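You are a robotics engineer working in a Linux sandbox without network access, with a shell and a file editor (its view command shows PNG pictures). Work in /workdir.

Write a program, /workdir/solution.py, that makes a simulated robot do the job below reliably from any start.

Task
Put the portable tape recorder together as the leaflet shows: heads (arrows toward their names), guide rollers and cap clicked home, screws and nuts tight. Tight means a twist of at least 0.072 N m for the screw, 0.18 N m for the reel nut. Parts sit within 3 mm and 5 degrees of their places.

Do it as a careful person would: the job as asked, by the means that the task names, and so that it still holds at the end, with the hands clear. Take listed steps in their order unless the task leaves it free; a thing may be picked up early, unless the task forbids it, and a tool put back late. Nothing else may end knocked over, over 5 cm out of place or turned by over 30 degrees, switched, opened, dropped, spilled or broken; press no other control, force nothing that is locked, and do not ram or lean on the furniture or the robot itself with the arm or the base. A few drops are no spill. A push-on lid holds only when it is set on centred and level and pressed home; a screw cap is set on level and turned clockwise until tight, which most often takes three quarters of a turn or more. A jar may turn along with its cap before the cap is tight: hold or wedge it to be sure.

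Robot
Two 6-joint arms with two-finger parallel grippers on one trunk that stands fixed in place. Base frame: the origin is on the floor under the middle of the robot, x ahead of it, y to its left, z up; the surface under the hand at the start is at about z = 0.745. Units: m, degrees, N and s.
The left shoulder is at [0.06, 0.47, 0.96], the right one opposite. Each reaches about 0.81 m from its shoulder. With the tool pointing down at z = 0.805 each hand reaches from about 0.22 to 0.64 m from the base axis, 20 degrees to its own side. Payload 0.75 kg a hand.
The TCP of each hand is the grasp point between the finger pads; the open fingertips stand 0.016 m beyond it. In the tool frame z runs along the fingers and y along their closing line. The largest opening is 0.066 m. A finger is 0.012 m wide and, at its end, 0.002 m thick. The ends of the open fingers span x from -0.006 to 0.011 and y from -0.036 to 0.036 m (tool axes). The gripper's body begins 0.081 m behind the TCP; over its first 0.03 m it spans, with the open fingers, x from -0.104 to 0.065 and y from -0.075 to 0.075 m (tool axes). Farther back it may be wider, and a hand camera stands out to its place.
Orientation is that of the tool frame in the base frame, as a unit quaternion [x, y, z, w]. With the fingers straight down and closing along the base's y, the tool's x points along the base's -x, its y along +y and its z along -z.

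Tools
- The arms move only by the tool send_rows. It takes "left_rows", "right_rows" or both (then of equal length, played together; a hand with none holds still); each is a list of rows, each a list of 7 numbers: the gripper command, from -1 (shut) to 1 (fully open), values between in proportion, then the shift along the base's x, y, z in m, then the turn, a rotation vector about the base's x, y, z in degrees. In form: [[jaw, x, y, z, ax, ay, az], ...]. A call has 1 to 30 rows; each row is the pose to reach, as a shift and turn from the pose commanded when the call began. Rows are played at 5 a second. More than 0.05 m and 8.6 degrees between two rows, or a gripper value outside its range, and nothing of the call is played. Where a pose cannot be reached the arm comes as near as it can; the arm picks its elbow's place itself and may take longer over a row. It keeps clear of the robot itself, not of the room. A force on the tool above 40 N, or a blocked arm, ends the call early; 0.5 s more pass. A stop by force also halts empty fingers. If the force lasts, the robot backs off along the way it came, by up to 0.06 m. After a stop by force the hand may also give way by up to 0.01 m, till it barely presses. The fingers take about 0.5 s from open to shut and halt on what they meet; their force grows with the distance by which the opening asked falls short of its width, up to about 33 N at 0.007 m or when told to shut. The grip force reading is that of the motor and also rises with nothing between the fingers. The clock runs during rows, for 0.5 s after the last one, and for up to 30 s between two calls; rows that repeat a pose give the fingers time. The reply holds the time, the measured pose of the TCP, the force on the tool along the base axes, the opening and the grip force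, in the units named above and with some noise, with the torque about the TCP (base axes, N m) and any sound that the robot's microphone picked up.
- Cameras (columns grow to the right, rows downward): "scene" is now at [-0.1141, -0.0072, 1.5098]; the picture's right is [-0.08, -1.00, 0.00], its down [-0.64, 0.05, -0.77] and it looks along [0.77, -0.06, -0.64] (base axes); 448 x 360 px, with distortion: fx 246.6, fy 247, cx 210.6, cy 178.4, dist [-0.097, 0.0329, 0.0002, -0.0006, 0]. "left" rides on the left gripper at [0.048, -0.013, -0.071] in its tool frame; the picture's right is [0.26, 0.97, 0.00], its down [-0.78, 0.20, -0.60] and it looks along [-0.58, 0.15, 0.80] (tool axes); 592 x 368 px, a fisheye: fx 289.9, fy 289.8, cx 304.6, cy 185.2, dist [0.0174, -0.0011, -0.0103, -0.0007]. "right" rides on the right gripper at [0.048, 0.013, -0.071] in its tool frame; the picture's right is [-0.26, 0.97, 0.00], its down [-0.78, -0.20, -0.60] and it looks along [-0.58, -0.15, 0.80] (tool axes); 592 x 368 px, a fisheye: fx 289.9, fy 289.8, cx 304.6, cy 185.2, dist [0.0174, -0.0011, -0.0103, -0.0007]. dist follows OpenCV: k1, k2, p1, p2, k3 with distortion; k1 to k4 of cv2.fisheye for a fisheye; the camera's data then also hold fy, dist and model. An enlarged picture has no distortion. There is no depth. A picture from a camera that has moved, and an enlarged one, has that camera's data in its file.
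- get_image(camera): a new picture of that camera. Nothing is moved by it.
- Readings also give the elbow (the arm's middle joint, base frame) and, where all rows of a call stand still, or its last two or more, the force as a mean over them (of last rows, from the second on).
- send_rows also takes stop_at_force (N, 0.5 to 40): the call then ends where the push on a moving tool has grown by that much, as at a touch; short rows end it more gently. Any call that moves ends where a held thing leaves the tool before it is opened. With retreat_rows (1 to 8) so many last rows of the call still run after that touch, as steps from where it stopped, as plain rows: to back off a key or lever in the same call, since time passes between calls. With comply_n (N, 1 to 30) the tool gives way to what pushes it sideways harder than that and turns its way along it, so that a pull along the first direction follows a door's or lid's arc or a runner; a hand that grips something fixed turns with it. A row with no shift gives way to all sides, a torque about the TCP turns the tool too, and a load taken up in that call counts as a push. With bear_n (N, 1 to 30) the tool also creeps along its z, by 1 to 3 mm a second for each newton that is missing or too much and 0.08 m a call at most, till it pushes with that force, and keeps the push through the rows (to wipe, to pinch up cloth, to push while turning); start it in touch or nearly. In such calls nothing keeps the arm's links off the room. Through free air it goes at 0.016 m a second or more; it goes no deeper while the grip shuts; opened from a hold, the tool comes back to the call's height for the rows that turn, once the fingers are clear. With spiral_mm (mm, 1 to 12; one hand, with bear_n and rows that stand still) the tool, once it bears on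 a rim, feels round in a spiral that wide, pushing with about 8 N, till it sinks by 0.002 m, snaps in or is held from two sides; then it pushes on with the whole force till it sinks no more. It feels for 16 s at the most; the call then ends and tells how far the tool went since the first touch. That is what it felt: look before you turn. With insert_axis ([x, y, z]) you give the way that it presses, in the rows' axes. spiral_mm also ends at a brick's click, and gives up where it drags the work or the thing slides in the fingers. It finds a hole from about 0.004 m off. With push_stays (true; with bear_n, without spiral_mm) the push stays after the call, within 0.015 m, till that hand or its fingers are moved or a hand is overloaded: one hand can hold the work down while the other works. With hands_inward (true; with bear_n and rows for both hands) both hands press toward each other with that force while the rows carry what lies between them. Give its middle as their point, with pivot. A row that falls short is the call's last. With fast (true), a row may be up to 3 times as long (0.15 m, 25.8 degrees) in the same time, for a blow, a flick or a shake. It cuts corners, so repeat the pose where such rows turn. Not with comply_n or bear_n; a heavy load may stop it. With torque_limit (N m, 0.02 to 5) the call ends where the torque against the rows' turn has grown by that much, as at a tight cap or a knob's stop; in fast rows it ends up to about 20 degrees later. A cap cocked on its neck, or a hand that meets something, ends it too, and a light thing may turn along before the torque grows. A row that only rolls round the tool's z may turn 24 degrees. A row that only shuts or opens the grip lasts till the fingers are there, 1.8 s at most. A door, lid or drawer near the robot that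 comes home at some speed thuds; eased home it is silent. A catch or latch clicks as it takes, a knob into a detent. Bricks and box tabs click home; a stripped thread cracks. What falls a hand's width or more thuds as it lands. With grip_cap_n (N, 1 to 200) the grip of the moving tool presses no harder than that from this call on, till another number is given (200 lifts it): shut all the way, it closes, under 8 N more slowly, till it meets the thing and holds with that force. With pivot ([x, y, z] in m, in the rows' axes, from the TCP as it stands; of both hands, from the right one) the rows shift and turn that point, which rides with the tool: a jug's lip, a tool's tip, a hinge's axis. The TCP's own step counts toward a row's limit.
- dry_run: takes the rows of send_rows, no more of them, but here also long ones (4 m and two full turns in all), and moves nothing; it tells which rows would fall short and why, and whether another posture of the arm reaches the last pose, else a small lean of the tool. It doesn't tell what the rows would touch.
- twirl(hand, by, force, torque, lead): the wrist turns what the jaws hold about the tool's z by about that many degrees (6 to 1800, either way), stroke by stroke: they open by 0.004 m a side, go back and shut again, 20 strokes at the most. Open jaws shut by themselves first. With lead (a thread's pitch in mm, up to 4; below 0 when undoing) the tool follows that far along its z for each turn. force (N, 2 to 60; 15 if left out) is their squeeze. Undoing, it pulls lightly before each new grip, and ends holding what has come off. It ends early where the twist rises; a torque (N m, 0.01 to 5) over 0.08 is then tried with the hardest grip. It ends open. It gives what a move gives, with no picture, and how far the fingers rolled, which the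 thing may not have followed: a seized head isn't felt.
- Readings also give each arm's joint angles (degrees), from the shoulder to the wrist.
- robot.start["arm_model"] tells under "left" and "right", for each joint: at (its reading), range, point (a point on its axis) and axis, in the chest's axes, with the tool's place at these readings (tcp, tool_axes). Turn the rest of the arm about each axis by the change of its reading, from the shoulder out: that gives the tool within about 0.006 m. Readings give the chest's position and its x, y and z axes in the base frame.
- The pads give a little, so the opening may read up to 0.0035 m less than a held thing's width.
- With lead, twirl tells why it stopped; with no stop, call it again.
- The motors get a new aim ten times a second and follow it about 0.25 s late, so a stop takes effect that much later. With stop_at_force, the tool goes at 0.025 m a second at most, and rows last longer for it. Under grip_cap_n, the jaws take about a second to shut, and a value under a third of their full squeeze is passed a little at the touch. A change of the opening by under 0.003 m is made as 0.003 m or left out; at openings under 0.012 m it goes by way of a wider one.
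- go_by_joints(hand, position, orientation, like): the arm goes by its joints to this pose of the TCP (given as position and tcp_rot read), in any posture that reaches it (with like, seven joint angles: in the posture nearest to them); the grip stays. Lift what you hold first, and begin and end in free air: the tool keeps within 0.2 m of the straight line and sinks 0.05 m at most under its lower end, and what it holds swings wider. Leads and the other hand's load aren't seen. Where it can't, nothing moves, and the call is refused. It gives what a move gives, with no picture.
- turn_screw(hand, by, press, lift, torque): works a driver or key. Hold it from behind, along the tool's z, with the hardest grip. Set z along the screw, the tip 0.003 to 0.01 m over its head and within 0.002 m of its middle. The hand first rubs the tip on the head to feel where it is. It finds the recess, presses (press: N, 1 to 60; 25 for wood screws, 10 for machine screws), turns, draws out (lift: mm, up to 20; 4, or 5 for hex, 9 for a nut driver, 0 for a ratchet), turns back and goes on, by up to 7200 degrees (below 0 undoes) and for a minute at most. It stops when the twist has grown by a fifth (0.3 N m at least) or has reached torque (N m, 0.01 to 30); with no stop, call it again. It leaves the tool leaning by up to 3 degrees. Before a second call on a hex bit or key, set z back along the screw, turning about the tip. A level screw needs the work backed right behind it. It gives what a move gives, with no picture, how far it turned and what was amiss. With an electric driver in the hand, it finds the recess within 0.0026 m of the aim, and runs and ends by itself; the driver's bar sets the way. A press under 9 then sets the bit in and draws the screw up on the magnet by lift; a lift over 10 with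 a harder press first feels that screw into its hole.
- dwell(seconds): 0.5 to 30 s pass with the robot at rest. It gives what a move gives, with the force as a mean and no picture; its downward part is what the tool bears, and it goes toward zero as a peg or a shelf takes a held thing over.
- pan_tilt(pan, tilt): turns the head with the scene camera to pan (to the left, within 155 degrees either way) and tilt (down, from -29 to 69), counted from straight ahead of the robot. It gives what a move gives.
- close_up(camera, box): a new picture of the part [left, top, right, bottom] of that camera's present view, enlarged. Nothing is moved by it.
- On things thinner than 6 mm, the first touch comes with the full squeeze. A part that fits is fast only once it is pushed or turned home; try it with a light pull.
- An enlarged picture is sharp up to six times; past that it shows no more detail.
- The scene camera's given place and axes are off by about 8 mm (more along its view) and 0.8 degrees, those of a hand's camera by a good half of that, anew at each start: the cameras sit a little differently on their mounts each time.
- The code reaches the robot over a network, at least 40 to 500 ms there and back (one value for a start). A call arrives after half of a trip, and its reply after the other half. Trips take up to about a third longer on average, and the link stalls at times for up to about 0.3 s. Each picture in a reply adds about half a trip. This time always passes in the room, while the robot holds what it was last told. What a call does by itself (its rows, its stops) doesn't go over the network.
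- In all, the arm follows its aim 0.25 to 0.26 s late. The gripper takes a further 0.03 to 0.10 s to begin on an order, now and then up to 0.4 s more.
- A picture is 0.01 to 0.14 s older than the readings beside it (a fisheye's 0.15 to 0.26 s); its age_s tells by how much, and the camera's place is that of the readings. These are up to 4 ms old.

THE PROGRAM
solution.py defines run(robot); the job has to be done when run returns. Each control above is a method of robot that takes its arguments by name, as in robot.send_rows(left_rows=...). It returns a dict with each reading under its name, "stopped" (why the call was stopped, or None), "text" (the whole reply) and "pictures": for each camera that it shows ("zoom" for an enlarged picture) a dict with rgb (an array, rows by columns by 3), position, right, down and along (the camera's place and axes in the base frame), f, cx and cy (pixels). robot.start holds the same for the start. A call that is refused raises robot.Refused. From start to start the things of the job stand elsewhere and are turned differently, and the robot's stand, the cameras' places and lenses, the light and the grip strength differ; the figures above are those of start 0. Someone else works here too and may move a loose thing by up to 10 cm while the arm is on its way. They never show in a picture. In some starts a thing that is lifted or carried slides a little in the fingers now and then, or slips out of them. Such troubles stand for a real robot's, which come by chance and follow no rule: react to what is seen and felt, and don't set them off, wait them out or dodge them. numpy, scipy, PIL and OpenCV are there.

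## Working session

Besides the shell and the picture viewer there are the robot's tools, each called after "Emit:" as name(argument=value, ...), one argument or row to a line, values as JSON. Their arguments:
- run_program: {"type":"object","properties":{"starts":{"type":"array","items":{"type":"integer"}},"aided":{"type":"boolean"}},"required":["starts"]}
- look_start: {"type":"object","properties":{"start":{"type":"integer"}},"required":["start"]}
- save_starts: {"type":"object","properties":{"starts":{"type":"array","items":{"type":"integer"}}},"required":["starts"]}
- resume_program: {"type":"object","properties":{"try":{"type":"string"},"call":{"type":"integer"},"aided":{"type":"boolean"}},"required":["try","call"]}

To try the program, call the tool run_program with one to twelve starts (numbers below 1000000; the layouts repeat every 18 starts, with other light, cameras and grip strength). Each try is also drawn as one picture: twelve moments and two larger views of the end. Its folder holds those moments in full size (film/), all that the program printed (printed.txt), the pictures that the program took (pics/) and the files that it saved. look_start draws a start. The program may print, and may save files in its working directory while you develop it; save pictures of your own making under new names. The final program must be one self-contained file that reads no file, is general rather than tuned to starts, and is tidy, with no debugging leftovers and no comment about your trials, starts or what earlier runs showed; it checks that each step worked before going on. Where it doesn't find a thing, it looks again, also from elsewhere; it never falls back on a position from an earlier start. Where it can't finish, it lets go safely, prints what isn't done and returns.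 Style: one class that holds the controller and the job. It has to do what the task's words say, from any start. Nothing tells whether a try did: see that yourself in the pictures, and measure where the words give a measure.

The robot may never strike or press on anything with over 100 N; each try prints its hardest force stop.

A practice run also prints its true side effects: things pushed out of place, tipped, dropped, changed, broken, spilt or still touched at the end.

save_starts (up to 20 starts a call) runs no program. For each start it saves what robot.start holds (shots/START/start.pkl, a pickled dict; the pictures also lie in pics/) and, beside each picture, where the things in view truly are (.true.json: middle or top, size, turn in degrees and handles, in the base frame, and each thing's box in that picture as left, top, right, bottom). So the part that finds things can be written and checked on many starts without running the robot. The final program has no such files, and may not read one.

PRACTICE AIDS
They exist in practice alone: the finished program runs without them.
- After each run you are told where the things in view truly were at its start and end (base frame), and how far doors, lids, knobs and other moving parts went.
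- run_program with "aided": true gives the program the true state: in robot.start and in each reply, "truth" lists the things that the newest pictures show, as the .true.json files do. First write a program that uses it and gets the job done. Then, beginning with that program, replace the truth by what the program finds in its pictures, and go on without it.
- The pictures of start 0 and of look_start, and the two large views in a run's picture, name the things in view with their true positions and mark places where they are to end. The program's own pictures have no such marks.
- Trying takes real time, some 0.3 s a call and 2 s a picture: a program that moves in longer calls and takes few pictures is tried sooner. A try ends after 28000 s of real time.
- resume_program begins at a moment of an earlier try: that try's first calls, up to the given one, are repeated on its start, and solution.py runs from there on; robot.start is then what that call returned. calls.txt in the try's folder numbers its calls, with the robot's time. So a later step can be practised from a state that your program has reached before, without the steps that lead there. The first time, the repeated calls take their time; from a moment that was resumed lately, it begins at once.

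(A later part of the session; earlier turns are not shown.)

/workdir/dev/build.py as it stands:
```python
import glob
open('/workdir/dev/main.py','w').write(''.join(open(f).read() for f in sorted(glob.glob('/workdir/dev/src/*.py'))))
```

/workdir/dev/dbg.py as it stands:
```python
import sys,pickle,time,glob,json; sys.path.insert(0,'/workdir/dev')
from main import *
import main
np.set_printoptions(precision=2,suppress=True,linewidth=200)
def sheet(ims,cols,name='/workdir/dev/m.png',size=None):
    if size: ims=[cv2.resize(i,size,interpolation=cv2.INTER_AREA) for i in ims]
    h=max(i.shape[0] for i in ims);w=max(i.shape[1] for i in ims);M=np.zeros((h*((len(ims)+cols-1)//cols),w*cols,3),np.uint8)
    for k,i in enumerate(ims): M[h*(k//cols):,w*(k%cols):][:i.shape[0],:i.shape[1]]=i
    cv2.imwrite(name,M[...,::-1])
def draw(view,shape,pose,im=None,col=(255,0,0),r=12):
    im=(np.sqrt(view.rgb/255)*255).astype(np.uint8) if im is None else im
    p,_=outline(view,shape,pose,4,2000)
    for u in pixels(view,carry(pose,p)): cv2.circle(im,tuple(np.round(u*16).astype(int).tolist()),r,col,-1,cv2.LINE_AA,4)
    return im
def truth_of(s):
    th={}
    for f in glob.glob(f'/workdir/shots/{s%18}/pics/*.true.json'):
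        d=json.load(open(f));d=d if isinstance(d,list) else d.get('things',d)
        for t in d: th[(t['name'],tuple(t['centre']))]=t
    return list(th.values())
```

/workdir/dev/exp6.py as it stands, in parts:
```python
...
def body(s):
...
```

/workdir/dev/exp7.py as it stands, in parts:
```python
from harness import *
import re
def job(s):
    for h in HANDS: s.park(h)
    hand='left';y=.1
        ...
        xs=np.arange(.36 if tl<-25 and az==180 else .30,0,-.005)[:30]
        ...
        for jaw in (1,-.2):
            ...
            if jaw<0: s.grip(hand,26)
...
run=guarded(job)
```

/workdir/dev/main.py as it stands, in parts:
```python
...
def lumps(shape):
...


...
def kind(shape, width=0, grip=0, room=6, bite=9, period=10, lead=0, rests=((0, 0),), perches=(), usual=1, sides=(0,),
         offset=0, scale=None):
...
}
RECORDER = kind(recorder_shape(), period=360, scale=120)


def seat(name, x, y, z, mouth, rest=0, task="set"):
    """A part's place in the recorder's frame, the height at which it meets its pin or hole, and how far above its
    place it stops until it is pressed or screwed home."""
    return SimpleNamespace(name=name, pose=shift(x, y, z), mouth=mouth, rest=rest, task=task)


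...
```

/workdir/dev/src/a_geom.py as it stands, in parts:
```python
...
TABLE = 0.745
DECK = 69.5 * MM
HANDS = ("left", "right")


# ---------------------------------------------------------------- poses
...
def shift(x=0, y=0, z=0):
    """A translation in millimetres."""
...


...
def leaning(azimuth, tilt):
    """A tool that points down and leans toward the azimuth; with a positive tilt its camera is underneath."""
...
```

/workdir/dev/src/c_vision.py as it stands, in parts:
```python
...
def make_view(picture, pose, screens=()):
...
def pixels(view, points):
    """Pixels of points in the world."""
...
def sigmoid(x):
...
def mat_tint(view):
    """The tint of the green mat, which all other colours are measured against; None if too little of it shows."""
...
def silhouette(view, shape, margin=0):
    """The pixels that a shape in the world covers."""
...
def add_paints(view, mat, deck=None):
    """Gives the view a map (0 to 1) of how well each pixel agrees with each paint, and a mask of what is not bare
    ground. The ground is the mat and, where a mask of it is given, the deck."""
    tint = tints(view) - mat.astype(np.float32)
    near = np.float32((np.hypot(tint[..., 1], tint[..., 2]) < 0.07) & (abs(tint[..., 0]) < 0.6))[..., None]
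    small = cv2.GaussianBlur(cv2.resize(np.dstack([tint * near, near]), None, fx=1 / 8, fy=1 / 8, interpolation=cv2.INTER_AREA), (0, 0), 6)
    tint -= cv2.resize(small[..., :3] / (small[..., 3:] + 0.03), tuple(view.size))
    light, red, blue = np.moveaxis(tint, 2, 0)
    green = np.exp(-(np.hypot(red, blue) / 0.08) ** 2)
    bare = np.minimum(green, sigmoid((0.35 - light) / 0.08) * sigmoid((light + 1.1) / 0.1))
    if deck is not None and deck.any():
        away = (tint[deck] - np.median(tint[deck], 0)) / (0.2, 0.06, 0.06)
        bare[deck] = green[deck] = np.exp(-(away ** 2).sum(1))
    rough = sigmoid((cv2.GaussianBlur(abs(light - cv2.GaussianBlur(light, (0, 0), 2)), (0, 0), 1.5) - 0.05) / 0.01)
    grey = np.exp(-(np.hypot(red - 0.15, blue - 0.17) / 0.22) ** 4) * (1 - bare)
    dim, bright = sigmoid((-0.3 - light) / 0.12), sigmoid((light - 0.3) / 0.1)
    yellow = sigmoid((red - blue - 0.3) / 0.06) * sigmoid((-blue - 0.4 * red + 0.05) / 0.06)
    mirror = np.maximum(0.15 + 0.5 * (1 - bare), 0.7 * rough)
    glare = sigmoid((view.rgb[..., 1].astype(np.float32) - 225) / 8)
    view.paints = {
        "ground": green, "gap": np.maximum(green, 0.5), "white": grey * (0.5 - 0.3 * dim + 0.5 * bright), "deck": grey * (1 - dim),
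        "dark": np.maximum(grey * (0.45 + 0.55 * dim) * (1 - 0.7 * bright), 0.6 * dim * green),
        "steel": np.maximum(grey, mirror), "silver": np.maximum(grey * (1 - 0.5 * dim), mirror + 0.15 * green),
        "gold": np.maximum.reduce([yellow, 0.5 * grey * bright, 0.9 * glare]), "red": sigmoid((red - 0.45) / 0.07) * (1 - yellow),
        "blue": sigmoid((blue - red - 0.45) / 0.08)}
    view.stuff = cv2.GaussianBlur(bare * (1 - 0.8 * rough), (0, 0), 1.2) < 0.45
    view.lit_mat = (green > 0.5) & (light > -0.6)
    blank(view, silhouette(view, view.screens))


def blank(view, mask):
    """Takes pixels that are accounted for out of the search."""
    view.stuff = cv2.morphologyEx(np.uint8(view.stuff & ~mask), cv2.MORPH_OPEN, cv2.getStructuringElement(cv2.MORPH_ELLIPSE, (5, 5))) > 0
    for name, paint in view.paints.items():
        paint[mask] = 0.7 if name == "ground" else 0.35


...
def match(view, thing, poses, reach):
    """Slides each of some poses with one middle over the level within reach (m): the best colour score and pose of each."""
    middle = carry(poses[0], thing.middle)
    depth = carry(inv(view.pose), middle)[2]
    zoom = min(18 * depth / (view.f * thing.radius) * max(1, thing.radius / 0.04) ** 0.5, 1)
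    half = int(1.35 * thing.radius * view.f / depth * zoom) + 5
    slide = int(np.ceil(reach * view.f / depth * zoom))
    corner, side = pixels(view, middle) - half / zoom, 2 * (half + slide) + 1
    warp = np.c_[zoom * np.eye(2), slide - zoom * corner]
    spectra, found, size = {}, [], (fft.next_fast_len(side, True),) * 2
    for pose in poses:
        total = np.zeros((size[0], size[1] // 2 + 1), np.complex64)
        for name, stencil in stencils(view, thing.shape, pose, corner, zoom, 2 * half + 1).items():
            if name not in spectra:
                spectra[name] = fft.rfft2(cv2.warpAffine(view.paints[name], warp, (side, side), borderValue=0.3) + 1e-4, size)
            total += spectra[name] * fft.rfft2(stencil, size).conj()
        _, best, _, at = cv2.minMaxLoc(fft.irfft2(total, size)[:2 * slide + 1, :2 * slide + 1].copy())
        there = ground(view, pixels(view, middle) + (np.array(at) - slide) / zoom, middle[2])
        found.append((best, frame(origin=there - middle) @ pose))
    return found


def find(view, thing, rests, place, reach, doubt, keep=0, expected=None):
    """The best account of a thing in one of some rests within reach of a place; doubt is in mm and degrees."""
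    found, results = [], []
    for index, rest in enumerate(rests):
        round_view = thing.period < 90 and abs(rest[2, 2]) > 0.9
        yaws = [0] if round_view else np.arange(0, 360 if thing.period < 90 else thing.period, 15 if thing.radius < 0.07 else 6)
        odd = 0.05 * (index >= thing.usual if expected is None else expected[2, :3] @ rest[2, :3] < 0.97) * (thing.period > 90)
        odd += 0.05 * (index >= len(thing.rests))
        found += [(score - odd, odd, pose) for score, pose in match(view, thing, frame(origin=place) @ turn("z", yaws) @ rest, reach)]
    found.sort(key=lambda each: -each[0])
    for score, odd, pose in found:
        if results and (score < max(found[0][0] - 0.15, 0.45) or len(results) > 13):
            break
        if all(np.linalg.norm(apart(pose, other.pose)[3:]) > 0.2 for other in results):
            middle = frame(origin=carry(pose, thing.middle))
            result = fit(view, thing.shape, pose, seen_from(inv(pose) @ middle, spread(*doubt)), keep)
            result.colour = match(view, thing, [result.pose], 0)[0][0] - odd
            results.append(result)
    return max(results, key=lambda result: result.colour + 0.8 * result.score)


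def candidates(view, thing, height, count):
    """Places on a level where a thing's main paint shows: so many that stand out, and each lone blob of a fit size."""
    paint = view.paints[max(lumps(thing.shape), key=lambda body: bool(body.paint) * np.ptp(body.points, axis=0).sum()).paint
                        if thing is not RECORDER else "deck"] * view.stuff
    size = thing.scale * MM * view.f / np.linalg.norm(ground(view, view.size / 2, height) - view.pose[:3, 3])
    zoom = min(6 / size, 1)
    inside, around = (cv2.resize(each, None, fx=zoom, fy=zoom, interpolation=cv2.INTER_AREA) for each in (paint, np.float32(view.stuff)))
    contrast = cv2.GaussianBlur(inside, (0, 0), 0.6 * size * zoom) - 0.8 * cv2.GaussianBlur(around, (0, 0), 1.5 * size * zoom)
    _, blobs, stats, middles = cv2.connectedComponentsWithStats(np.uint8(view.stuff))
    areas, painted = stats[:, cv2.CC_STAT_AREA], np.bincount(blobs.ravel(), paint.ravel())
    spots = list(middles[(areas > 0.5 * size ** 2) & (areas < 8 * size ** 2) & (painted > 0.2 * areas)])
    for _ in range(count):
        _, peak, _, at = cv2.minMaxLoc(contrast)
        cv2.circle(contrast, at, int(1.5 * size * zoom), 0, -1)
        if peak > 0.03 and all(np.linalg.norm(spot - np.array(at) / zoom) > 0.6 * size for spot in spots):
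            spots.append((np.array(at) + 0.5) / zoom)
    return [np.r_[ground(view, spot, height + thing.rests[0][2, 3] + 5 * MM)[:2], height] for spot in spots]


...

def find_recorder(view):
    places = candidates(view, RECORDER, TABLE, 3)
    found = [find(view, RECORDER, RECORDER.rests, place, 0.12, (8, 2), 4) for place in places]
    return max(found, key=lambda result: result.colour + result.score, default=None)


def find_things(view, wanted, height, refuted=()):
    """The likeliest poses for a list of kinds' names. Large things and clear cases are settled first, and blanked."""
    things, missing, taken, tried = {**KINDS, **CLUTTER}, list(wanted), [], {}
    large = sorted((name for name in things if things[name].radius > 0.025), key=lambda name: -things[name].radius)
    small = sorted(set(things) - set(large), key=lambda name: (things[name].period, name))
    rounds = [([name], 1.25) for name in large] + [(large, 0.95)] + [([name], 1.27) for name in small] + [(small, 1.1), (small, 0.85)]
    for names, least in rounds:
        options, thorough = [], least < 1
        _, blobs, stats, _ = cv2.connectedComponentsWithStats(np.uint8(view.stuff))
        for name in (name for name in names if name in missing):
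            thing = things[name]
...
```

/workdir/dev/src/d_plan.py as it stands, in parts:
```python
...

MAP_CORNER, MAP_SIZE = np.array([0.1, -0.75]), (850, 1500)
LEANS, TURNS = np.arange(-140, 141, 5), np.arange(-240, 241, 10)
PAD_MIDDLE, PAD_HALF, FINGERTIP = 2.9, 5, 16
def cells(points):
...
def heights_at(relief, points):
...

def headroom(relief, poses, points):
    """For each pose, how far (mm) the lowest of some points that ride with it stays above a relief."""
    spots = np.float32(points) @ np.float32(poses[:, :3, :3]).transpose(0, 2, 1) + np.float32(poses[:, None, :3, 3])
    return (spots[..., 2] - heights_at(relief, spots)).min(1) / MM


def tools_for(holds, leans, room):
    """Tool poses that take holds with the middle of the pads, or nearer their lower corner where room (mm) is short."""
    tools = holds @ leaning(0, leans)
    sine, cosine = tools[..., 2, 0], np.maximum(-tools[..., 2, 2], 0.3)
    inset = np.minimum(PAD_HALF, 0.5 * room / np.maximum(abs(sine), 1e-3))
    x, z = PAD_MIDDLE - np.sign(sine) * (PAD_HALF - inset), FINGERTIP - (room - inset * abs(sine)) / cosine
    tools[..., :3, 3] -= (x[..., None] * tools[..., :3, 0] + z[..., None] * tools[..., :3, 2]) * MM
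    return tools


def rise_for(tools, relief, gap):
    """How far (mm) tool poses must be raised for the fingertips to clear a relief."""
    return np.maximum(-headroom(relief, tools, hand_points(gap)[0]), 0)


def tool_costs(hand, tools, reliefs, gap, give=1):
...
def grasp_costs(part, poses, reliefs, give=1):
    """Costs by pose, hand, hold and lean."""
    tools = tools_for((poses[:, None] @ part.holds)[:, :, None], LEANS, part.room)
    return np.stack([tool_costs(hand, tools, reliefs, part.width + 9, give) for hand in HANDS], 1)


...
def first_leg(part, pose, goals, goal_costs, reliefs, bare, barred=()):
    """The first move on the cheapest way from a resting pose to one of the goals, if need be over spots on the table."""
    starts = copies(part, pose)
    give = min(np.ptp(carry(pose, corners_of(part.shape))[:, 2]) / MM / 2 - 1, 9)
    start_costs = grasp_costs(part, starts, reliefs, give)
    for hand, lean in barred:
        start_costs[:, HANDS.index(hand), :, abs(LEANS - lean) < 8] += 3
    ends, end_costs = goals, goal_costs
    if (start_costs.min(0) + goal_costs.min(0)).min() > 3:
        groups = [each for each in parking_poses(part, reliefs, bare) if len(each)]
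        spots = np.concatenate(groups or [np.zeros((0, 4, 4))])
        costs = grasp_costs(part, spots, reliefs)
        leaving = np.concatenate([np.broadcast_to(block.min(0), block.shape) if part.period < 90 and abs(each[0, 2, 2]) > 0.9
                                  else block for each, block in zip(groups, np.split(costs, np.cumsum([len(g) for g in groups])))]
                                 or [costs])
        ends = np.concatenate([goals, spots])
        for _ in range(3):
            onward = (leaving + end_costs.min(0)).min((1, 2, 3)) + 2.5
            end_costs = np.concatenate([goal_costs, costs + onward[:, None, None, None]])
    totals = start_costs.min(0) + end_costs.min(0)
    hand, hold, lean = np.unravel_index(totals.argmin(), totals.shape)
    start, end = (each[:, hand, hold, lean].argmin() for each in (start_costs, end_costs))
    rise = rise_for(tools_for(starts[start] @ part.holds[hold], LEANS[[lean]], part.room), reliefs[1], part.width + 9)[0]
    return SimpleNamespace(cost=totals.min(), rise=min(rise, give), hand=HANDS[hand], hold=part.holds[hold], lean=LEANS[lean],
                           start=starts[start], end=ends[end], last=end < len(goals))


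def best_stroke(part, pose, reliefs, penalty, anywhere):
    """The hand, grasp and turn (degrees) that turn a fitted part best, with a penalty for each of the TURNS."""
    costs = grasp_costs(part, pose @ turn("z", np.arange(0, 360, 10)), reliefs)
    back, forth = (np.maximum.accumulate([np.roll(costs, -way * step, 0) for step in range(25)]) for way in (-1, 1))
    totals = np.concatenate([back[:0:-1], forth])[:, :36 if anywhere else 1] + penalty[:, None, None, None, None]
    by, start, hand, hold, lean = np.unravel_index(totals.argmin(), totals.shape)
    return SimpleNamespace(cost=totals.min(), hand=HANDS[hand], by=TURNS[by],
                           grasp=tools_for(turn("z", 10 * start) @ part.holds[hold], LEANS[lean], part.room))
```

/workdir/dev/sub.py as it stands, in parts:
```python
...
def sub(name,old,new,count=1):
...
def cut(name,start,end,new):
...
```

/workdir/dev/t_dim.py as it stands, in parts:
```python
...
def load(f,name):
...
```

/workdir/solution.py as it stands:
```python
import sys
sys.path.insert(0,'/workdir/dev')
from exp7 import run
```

View /tmp/s3s.png

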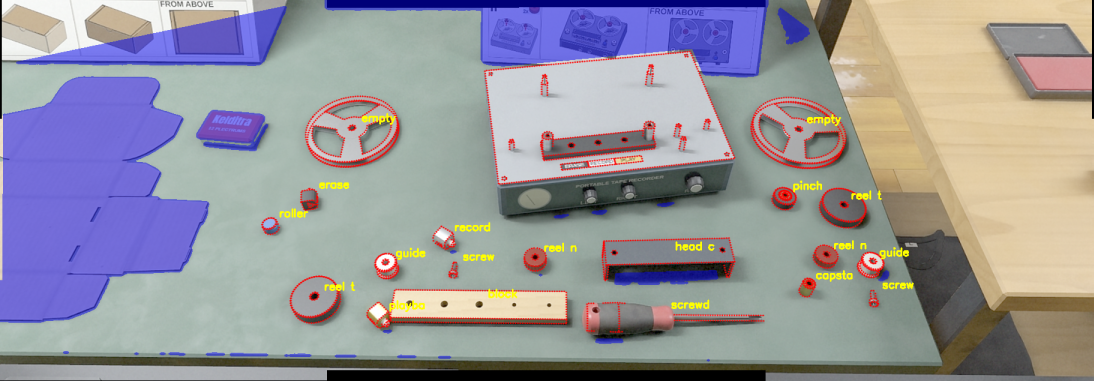

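```bash
cd /workdir; ls runs/; ls runs/009_start3 | head; cat runs/009_start3/solution.py 2>/dev/null | head -40; python3 - <<'E'
import pickle
L=pickle.load(open('/workdir/runs/009_start3/log.pkl','rb'))
for l in L:
    if l['tag']=='tile': p=l['pic'];print({k:v for k,v in l.items() if k in('box',)},p['rgb'].shape,round(p['f']),round(p['cx']),round(p['cy']))
print(L[0].keys(),[l['tag'] for l in L][:8]); p=[l for l in L if l['tag']=='tile'][0]['pic'];print({k:v for k,v in p.items() if k!='rgb'})
R=pickle.load(open('/tmp/rests.pkl','rb'));print(len(R),R[:3])
E
find . -iname "*leaf*" | head
```

```text
002_start1
003_start0
004_start0
005_start0
006_start0
006_start1
006_start2
007_start0
007_start18
007_start36
007_start54
008_start0
008_start18
008_start36
009_start0
009_start1
009_start18
009_start2
009_start3
009_start36
009_start4
009_start5
009_start6
009_start7
009_start8
009_start9
010_start23
010_start41
010_start5
010_start59
011_start23
011_start5
012_start5
013_start5
014_start5
015_start5
016_start5
017_start5
018_start5
019_start23
019_start41
019_start5
019_start59
020_start5
021_start23
021_start24
021_start41
021_start42
021_start5
021_start59
021_start6
021_start60
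022_start23
023_start6
024_start2
025_start13
calls.txt
film
film.png
log.pkl
log.txt
pics
printed.txt
solution.py
import os,sys,time,traceback
sys.path.insert(0,'/workdir/dev')
from base import *
np.set_printoptions(precision=1,suppress=True,linewidth=200)
F=open('log.txt','w')
def rec(b,h,tag):
    print(tag,b.cmd[h][0]*1000,b.pose(h)[0]*1000,b.r[h+'_ft_force'],b.r['stopped'] or '',file=F,flush=True)
def line(b,h,p,n=None,**k):
    p0,R=b.cmd[h];p=np.array(p,float);n=n or max(1,int(np.ceil(np.linalg.norm(p-p0)/.015)))
    b.play(h,[(p0+(p-p0)*(i+1)/n,R) for i in range(n)],**k)
def run(robot):
    b=C(robot); st=int(os.getcwd().split('start')[-1])
    try: job(b,st,robot)
    except Exception: traceback.print_exc()
    b.save()
def job(b,st,robot):
    if st<18:
        b.jump('left',[.2,.68,1.0],tool_R(55,0));b.jump('right',[.2,-.68,1.0],tool_R(-55,0))
        robot.pan_tilt(pan=0,tilt=48)
        p=b.snap('scene',None,'full')
        P=np.array([[x,y,z] for x in(.22,.82) for y in(-.56,.56) for z in (.745,.76)])-p['position']
        u=P@p['right']/(P@p['along'])*p['f']+p['cx'];v=P@p['down']/(P@p['along'])*p['f']+p['cy']
        print(u.min(),u.max(),v.min(),v.max(),file=F)
        W,H=90,72
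        for y in np.linspace(v.min(),v.max()-H,int(np.ceil((v.max()-v.min())/(H-4)))):
            for x in np.linspace(u.min(),u.max()-W,int(np.ceil((u.max()-u.min())/(W-4)))):
                x=min(max(x,0),448-W)
                b.snap('scene',[int(x),int(y),int(x)+W,int(y)+H],'tile')
    if st==18:
        b.jump('left',[.36,.2,1.0],tool_R(-90,53))
        for roll in (0,90,180-10,-90):
            b.jump('right',[.36,-.08,.93],tool_R(90,0,roll) if roll!=170 else tool_R(90,0,130))
            b.snap('left',[150,0,450,300],'gripper');b.log[-1]['r']=b.r
        b.jaw['right']=-1;line(b,'right',b.cmd['right'][0],4)
        b.snap('left',[150,0,450,300],'gripper')
    if st==36:
        h='right';b.jaw[h]=-1
        b.jump(h,[.455,-.25,.9],tool_R(0,30));line(b,h,[.455,-.25,.805]);rec(b,h,'hover')
        for i in range(12):
            line(b,h,b.cmd[h][0]+[.007,0,0]);rec(b,h,'push')
{} (358, 448, 3) 994 754 191
{} (358, 448, 3) 1054 411 191
{} (358, 448, 3) 1053 42 191
{} (358, 448, 3) 991 -300 191
{} (358, 448, 3) 987 752 27
{} (358, 448, 3) 1048 412 22
{} (358, 448, 3) 1046 42 22
{} (358, 448, 3) 984 -298 27
dict_keys(['tag', 'cam', 'pic', 'r', 'truth']) ['full', 'tile', 'tile', 'tile', 'tile', 'tile', 'tile', 'tile']
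{'position': array([-0.1212,  0.    ,  1.4971]), 'right': array([ 4.e-04, -1.e+00,  0.e+00]), 'down': array([-7.430e-01, -3.000e-04, -6.693e-01]), 'along': array([ 6.693e-01,  3.000e-04, -7.430e-01]), 'f': 993.8, 'cx': 753.7, 'cy': 191.0, 'age_s': 0.035}Traceback (most recent call last):
  File "<stdin>", line 6, in <module>
KeyError: slice(None, 3, None)
```

```bash
cd /workdir; python3 - <<'E'
import pickle
R=pickle.load(open('/tmp/rests.pkl','rb'));print({k:len(v) for k,v in R.items()}); print(list(R.items())[0])
E
ls runs/002_start1/pics runs/003_start0/pics | head -40; grep -h "  rec " runs/02[01]*/log.txt | awk '$4<0.5' | head -20; grep -B1 "  rec .* 0\.[234]" runs/02[01]*/log.txt | grep look | head -20
```

```text
{'capstan sleeve': 6, 'pinch roller': 6, 'roller cap': 4, 'guide roller': 6, 'reel table': 6, 'empty reel': 6, 'reel nut': 4, 'record head': 10, 'playback head': 8, 'head cover': 7, 'screw': 5}
('capstan sleeve', [('011_start23/v007', 0.8), ('011_start23/v008', 0.86), ('021_start41/v007', 0.83), ('021_start41/v008', 0.89), ('021_start42/v007', 0.8), ('021_start42/v008', 0.8)])
runs/002_start1/pics:
000_left.json
000_left.png
000_right.json
000_right.png
000_scene.json
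000_scene.png

runs/003_start0/pics:
000_left.json
000_left.png
000_right.json
000_right.png
000_scene.json
000_scene.png
002_scene.json
002_scene.png
003_zoom.json
003_zoom.png
004_zoom.json
004_zoom.png
005_zoom.json
005_zoom.png
006_zoom.json
006_zoom.png
007_zoom.json
007_zoom.png
008_zoom.json
008_zoom.png
009_zoom.json
009_zoom.png
010_zoom.json
010_zoom.png
011_zoom.json
011_zoom.png
   236   rec False 0.4 132 [-0.1  0.1 -0.1 -0.1  0.  -0. ] 0.2s
   252   rec True 0.45 149 [ 0.8 -0.1 -0.2  0.  -0.3 -0. ] 0.2s
   273   rec True 0.43 128 [ 1.   0.5  0.1  0.  -0.1 -0. ] 0.3s
   290   rec True 0.46 114 [ 0.2  0.1  0.1 -0.1  0.1  0. ] 0.2s
   305   rec True 0.43 108 [ 0.   0.1 -0.   0.   0.1  0.1] 0.2s
   325   rec False 0.39 110 [-0.1  0.  -0.   0.   0.   0.1] 0.2s
   338   rec False 0.4 113 [ 0.2  0.1  0.  -0.1  0.2  0.1] 0.2s
   358   rec True 0.42 118 [ 0.5  0.1 -0.1  0.  -0.1 -0. ] 0.2s
   375   rec False 0.29 102 [-0.6 -0.1  0.3 -0.   0.3  0. ] 0.3s
   391   rec False 0.37 123 [ 0.1 -0.1 -0.2 -0.  -0.  -0. ] 0.3s
   410   rec False 0.21 101 [-0.4  0.   0.1  0.1  0.2  0. ] 0.2s
   429   rec True 0.46 131 [ 0.5  0.  -0.3  0.1 -0.1 -0.1] 0.3s
   444   rec False 0.39 122 [-0.1  0.1 -0.   0.1  0.1  0.1] 0.3s
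   460   rec False 0.31 104 [-0.6 -0.1  0.2  0.   0.3  0.1] 0.3s
   474   rec False 0.31 108 [-0.4  0.   0.   0.1  0.2  0.1] 0.3s
   489   rec True 0.45 114 [-0.1  0.   0.   0.   0.1 -0. ] 0.3s
   496   rec True 0.4 147 [-0.7 -0.2  0.4 -0.1  0.1  0.1] 0.3s
   232   rec False 0.31 229 [-0.6  0.5  0.4  0.1  0.  -0.1] 0.4s
   242   rec False 0.34 233 [-0.7  0.1  0.3  0.2  0.2 -0.1] 0.2s
runs/020_start5/log.txt-   214 look left -> v001
runs/020_start5/log.txt-   224 look left -> v002
runs/020_start5/log.txt-   228 look left -> v003
runs/020_start5/log.txt-   241 look left -> v005
runs/020_start5/log.txt-   257 look left -> v008
runs/021_start23/log.txt-   141 look left -> v011
runs/021_start23/log.txt-   203 look left -> v016
runs/021_start23/log.txt-   246 look left -> v021
runs/021_start23/log.txt-   252 look left -> v022
runs/021_start23/log.txt-   273 look left -> v023
runs/021_start23/log.txt-   290 look left -> v024
runs/021_start23/log.txt-   305 look left -> v025
runs/021_start23/log.txt-   325 look left -> v026
runs/021_start23/log.txt-   338 look left -> v027
runs/021_start23/log.txt-   358 look left -> v028
runs/021_start23/log.txt-   375 look left -> v029
runs/021_start23/log.txt-   391 look left -> v030
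runs/021_start23/log.txt-   410 look left -> v031
runs/021_start23/log.txt-   429 look left -> v032
runs/021_start23/log.txt-   444 look left -> v033
```

```bash
cd /workdir; python3 - <<'E'
import cv2,glob,numpy as np
fs=[glob.glob(f'runs/{d}/{v}_*.jpg')[0] for d,v in (('021_start23','v027'),('021_start23','v031'),('020_start5','v005'))]
cv2.imwrite('/tmp/m.png',np.hstack([cv2.resize(cv2.imread(f),(480,480),interpolation=cv2.INTER_AREA) for f in fs]))
E
```

```text
(no output)
```

View /tmp/m.png

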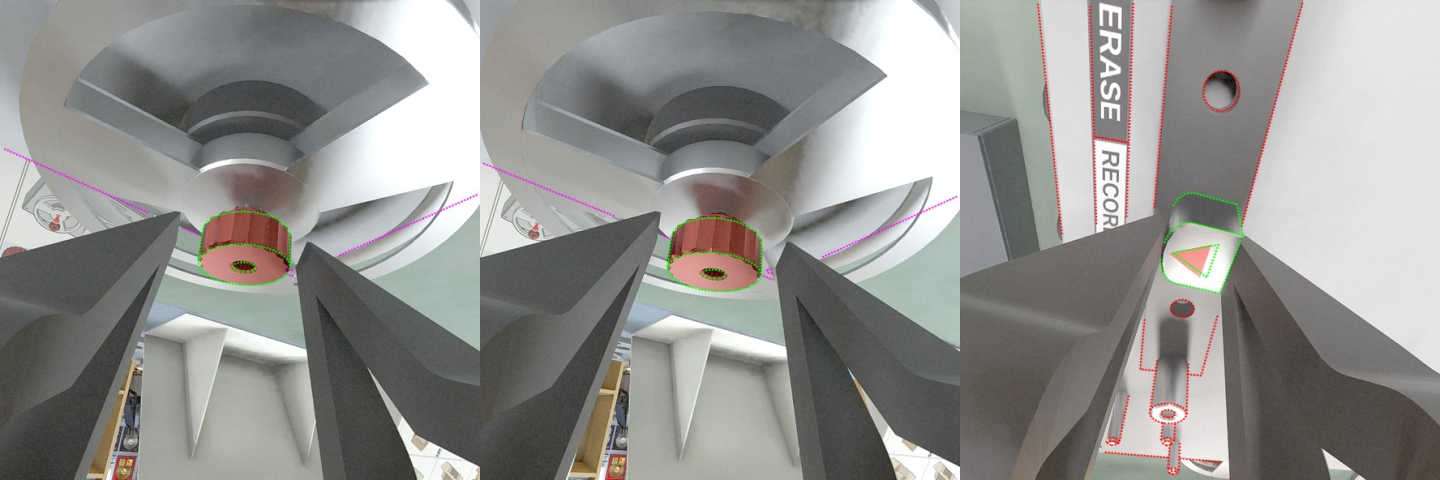

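```bash
cd /workdir/dev; cp -r src /tmp/src_bak_$(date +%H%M); python3 - <<'E'
from sub import *
# ---- vision
cut('c_vision','    view.paints = {','    view.stuff = cv2.Gauss','''    paints = {
        "ground": green, "gap": np.maximum(green, 0.5), "white": grey * (0.5 - 0.3 * dim + 0.5 * bright), "deck": grey * (1 - dim),
        "dark": np.maximum(grey * (0.45 + 0.55 * dim) * (1 - 0.7 * bright), 0.6 * dim * green),
        "steel": np.maximum(grey, mirror), "silver": np.maximum(grey * (1 - 0.5 * dim), mirror + 0.15 * green),
        "gold": np.maximum.reduce([yellow, 0.5 * grey * bright, 0.9 * glare]), "red": sigmoid((red - 0.45) / 0.07) * (1 - yellow),
        "blue": sigmoid((blue - red - 0.45) / 0.08)}
    view.paints = {name: np.uint8(200 * paint) for name, paint in paints.items()}
''')
sub('c_vision','(0 to 1) of how well each pixel','(0 to 200) of how well each pixel')
sub('c_vision','''    view.lit_mat = (green > 0.5) & (light > -0.6)
    blank(view, silhouette(view, view.screens))
''','''    view.lit_mat, view.lit, view.white = (green > 0.5) & (light > -0.6), light > -0.25, grey * bright > 0.5
''')
sub('c_vision','paint[mask] = 0.7 if name == "ground" else 0.35','paint[mask] = 140 if name == "ground" else 70')
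sub('c_vision','spectra[name] = fft.rfft2(cv2.warpAffine(view.paints[name], warp, (side, side), borderValue=0.3) + 1e-4, size)',
 'spectra[name] = fft.rfft2(np.float32(cv2.warpAffine(view.paints[name], warp, (side, side), borderValue=60)) / 200 + 1e-4, size)')
sub('c_vision','''    return max(results, key=lambda result: result.colour + 0.8 * result.score)''','''    points = max(np.mean([result.points for result in results]), 1)
    return max(results, key=lambda result: result.colour + 0.8 * (result.score - 0.5) * (result.points / points if thing.radius > 0.05 else 1))''')
cut('c_vision','    paint = view.paints[max(','    size = thing.scale','''    main = max(lumps(thing.shape), key=lambda body: bool(body.paint) * np.ptp(body.points, axis=0).sum()).paint
    paint = np.float32(view.paints["deck" if thing is RECORDER else main] * view.stuff) / 200
''')
sub('c_vision','''def find_recorder(view):''','''def overhead(view, mask):
    """A mask of pixels on the table's level as a mask of the cells of a relief."""
    square = np.float32([(200, 500), (600, 500), (600, 1000), (200, 1000)])
    spots = pixels(view, np.c_[square * MM + MAP_CORNER, np.full(4, TABLE)])
    return cv2.warpPerspective(np.uint8(mask), cv2.getPerspectiveTransform(np.float32(spots), square[:, ::-1].copy()), MAP_SIZE[::-1]) > 0


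def floor_of(view, table):
    """The relief of what is left in a view when all known things are blanked, and the mask of its bare cells."""
    floor = np.full(MAP_SIZE, TABLE, np.float32)
    for mask, least, height in ((view.lit, 7, 0.02), (view.white, 35, 0.2)):
        floor[cv2.morphologyEx(np.uint8(overhead(view, view.stuff & mask)), cv2.MORPH_OPEN, np.ones((least, least), np.uint8)) > 0] = TABLE + height
    floor[:int((TRUNK_FRONT - MAP_CORNER[0]) / MM)] = TRUNK_TOP
    return floor, overhead(view, table) & (floor < TABLE + MM)


def find_recorder(view):''')
sub('c_vision','''    things, missing, taken, tried = {**KINDS, **CLUTTER}, list(wanted), [], {}''','''    things, missing, taken, tried = THINGS, list(wanted), [], {}''')
sub('b_shapes','RECORDER = kind(','THINGS = {**KINDS, **CLUTTER}\nRECORDER = kind(')
sub('a_geom','DECK = 69.5 * MM\n','DECK = 69.5 * MM\nTRUNK_FRONT, TRUNK_TOP = 0.183, 0.865\nMAP_CORNER, MAP_SIZE = np.array([0.1, -0.75]), (850, 1500)\n')
sub('d_plan','MAP_CORNER, MAP_SIZE = np.array([0.1, -0.75]), (850, 1500)\n','')
cut('b_shapes','def seat(name',None,'''def seat(name, x, y, z, mouth, rest=0, task="set", pitch=0, through=None):
    """A part's place in the recorder's frame, the height at which it meets its pin or hole, and how far above its
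    place it stops until it is pressed or screwed home."""
    return SimpleNamespace(name=name, pose=shift(x, y, z), clear=mouth - z - KINDS[name].lead, rest=rest, task=task, pitch=pitch,
                           through=through)


LEAFLET = [
    [seat(name, x, -60, 8, 8, 6.5, "click") for name, x in (("erase head", -52), ("record head", -18), ("playback head", 16))],
    [seat("head cover", -18, -60, 0, 31)],
    [seat("screw", x, -60, 19, 34, 5, "screw", 0.8, "head cover") for x in (-82, 46)],
    [seat("capstan sleeve", 85, -57, 0, 22), seat("pinch roller", 85, -81, 0, 24), seat("roller cap", 85, -81, 16, 24, 4, "click")],
    [seat("guide roller", x, -50, 0, 17.3, 5, "click") for x in (-126, 126)],
    [seat("reel table", x, 42, 0, 36.5) for x in (-72, 72)],
    [seat("empty reel", x, 42, 14, 36.5) for x in (-72, 72)],
    [seat("reel nut", x, 42, 25, 36.5, 5.5, "screw", 1) for x in (-72, 72)],
]
SEATS = [each for step in LEAFLET for each in step]
''')
# ---- planning
cut('d_plan','def headroom','def rise_for','''def headroom(relief, poses, points):
    """For each pose, how far (mm) the lowest of some points that ride with it stays above a relief."""
    lowest = []
    for some in np.array_split(np.float32(poses), len(poses) // 1000 + 1):
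        spots = np.float32(points) @ some[:, :3, :3].transpose(0, 2, 1) + some[:, None, :3, 3]
        lowest.append((spots[..., 2] - heights_at(relief, spots)).min(1))
    return np.concatenate(lowest) / MM


def tools_for(holds, leans, room, bite=9):
    """Tool poses that take holds with the middle of the pads, or nearer their lower corner where room (mm) is short,
    and no farther than `bite` from the fingertips."""
    tools = holds @ leaning(0, leans)
    sine, cosine = tools[..., 2, 0], np.maximum(-tools[..., 2, 2], 0.3)
    inset = np.minimum(PAD_HALF, 0.5 * room / np.maximum(abs(sine), 1e-3))
    x, z = PAD_MIDDLE - np.sign(sine) * (PAD_HALF - inset), FINGERTIP - np.minimum((room - inset * abs(sine)) / cosine, bite)
    tools[..., :3, 3] -= (x[..., None] * tools[..., :3, 0] + z[..., None] * tools[..., :3, 2]) * MM
    return tools


''')
s=open('src/d_plan.py').read().replace('LEANS, part.room)','LEANS, part.room, part.bite)').replace('LEANS[[lean]], part.room)','LEANS[[lean]], part.room, part.bite)').replace('LEANS[lean], part.room)','LEANS[lean], part.room, part.bite)');open('src/d_plan.py','w').write(s)
E
grep -n "part.room" src/d_plan.py | wc -l; grep -n "bite" src/d_plan.py | wc -l; grep -h "press\|swing" ../runs/021_start{5,23,59,41}/log.txt | head -0; sed -n 1,200p ../runs/020_start5/log.txt | cut -c1-170 | head -70
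```

```text
3
6
   213 F [-8.0, 9.1, 2.5] [0.03, 0.05, -0.1]
   214 look left -> v001
   214   rec True 0.78 291 [ 0.4 -0.   0.5  0.5 -0.  -0. ] 0.0s
   214   RESULT 0.63 [-17.91 -60.45  11.63] -23.4 3.56
   214    truth [([0.46, 0.068, 0.833], -115.0)]
   216   press 8 [ 0.15 -0.11 -0.09] [-5.6, 6.4, 8.8]
   218   press 14 [ 0.22 -0.14 -0.27] [-3.9, 4.6, 17.0]
   219   press 18 [ 0.3  -0.18 -0.41] [-0.1, 0.3, 19.0]
   221   press 22 [ 0.   -0.21 -4.47] [0.3, -0.9, 20.5]
   222   press 25 [ 0.07 -0.58 -5.29] [-1.7, 1.0, 26.8]
   224 look left -> v002
   224   rec True 0.77 287 [-0.   0.2  0.3  0.2  0.  -0. ] 0.0s
   224   RESULT 0.6 [-18.11 -59.9    9.08] -25.88 0.53
   224    truth [([0.46, 0.068, 0.829], -115.0)]
   224   ## 113 ['heard: snap']
   227 F [-8.0, 10.0, 1.5] [0.01, 0.03, -0.13]
   228 look left -> v003
   228   rec True 0.82 297 [-0.1  0.   0.2  0.1  0.1 -0. ] 0.0s
   228   RESULT 0.59 [-17.83 -60.09   8.76] -15.55 1.64
   228    truth [([0.46, 0.068, 0.829], -104.0)]
   230   press 8 [ 0.09 -0.05 -0.12] [-4.2, 4.3, 9.4]
   231   press 14 [ 0.24 -0.12 -0.19] [-5.2, 5.1, 17.8]
   232   press 18 [ 0.24 -0.12 -0.19] [-0.6, 0.2, 22.1]
   234   press 22 [ 0.21 -0.18 -0.34] [1.4, -1.9, 27.3]
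   235   press 25 [ 0.18 -0.06 -0.4 ] [-2.6, 3.7, 26.4]
   238 look left -> v004
   238   rec True 0.81 295 [-0.1 -0.1  0.   0.   0.  -0. ] 0.0s
   238   RESULT 0.58 [-17.8  -59.96   8.67] -15.25 1.66
   238    truth [([0.46, 0.068, 0.829], -104.0)]
   240 F [-6.3, 7.1, 0.2] [0.07, 0.07, -0.11]
   241 look left -> v005
   241   rec True 0.84 283 [0.1 0.3 0.1 0.1 0.  0. ] 0.0s
   241   RESULT 0.68 [-17.88 -59.98   8.93] -5.93 0.49
   241    truth [([0.46, 0.068, 0.829], -96.0)]
   243   press 8 [ 0.1  -0.03 -0.1 ] [-6.8, 6.9, 11.3]
   244   press 14 [ 0.11  0.02 -0.13] [-6.3, 5.6, 18.3]
   246   press 18 [ 0.13 -0.   -0.31] [-1.6, 1.4, 20.6]
   247   press 22 [ 0.19 -0.04 -0.4 ] [0.3, -0.2, 27.5]
   249   press 25 [ 0.11  0.04 -0.41] [0.5, -1.3, 28.8]
   251 look left -> v006
   251   rec True 0.85 285 [ 0.  -0.1  0.1  0.  -0.   0. ] 0.0s
   251   RESULT 0.67 [-17.79 -59.85   8.76] -5.79 0.82
   251    truth [([0.46, 0.068, 0.829], -96.0)]
   253 F [-1.2, 2.1, 3.3] [0.15, 0.12, -0.15]
   254 look left -> v007
   254   rec True 0.82 270 [ 0.   0.1  0.1  0.  -0.   0. ] 0.0s
   254   RESULT 0.69 [-17.8  -59.71   8.76] -0.7 1.25
   254    truth [([0.46, 0.068, 0.829], -91.0)]
   256 F [-5.9, 7.0, 1.7] [0.08, 0.16, -0.12]
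   257 look left -> v008
   257   rec True 0.92 235 [ 0.7  0.1 -0.3 -0.1  0.2 -0. ] 0.0s
   257   RESULT 0.68 [-18.44 -59.85   8.94] 14.08 1.72
   257    truth [([0.46, 0.068, 0.829], -76.0)]
   259   grip 30 -> 30.6 0.1
   260 look left -> v009
   260   rec True 0.89 270 [ 0.  -0.2 -0.  -0.  -0.   0.1] 0.0s
   260   RESULT 0.7 [-18.48 -59.85   8.8 ] 14.31 1.89
   260    truth [([0.46, 0.068, 0.829], -76.0)]
   260 dict_keys(['stopped', 'text', 'time_s', 'left_position', 'left_tcp_rot', 'left_ft_force', 'left_mean force', 'left_moment', 'left_width', 'left_gripper_force', 'le
   260 end [ 0.64  0.16 -0.29 -2.06  0.73 -1.12] [ 2.8 -2.3  6.6 -0.1 -0.2 -0. ] [-0. -0. -0. -0. -0. -0.] [-0. -0. -0. -0. -0. -0.] [ 2.7 -2.1 -0.  -0.  -0.  -0.3] cpu 3
```

```bash
cd /workdir/dev; grep -h "##\|!!" ../runs/*/log.txt | sed 's/[0-9.]\+/N/g' | cut -c1-230 | sort | uniq -c | sort -rn | head -12; python3 - <<'E'
from dbg import *
for s in (0,1,2,3,4,5):
    st=pickle.load(open(f'/workdir/shots/{s}/start.pkl','rb'));print(s,[mat_tint(make_view(st['pictures'][c],np.eye(4))) for c in ('left','right','scene')])
for f in ('021_start41/v007','021_start41/v008','021_start42/v007','021_start42/v008'):
    d=pickle.load(open(f'/workdir/runs/{f}.pkl','rb'));print(f,mat_tint(make_view(d,np.eye(4))))
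E
```

```text
     78    N   ## N ['stops so far: N, the hardest at N N']
      5    N   ## N ['heard: snap']
      4    N   !! stopped in row N (right hand): the force on the tool passed its limit at N N (the readings are from after the stop); the commanded pose is now the me
      3    N   ## N ["left hand out of reach, approached as far as the arm can: row N (row N: the arm would meet the robot's body; short by N m and N degrees)"]
      1    N   ## N ['heard: snap', 'stops so far: N, the hardest at N N']
      1    N   !! stopped in row N (right hand): the force on the tool passed its limit at N N (the readings are from after the stop); the commanded pose is now the measured one []
      1    N   !! stopped in row N (left hand): the force on the tool passed its limit at N N (the readings are from after the stop); the commanded pose is now the mea
      1    N   !! stopped in row N (left hand): the force on the tool passed its limit at N N (the readings are from after the stop); the commanded pose is now the me
      1     N   ## N ['stopped (left hand): the force on the tool passed its limit at N N (the readings are from after the stop); the commanded pose is now the measured one']
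0 [array([ 4.79, -0.07, -0.18], dtype=float32), array([ 4.55, -0.07, -0.19], dtype=float32), array([ 4.84, -0.07, -0.17], dtype=float32)]
1 [array([ 4.7 , -0.13, -0.12], dtype=float32), array([ 4.74, -0.11, -0.14], dtype=float32), array([ 4.62, -0.17, -0.08], dtype=float32)]
2 [array([ 5.09, -0.06, -0.16], dtype=float32), array([ 4.68, -0.05, -0.18], dtype=float32), array([ 4.95, -0.04, -0.17], dtype=float32)]
3 [array([ 5.18, -0.13, -0.1 ], dtype=float32), array([ 4.71, -0.09, -0.14], dtype=float32), None]
4 [array([ 5.01, -0.13, -0.11], dtype=float32), array([ 5.01, -0.08, -0.18], dtype=float32), None]
5 [array([ 4.9 , -0.11, -0.12], dtype=float32), array([ 4.58, -0.09, -0.17], dtype=float32), None]
021_start41/v007 [ 4.65 -0.1  -0.22]
021_start41/v008 [ 4.74 -0.1  -0.21]
021_start42/v007 [ 4.67 -0.14 -0.14]
021_start42/v008 [ 4.64 -0.14 -0.14]
```

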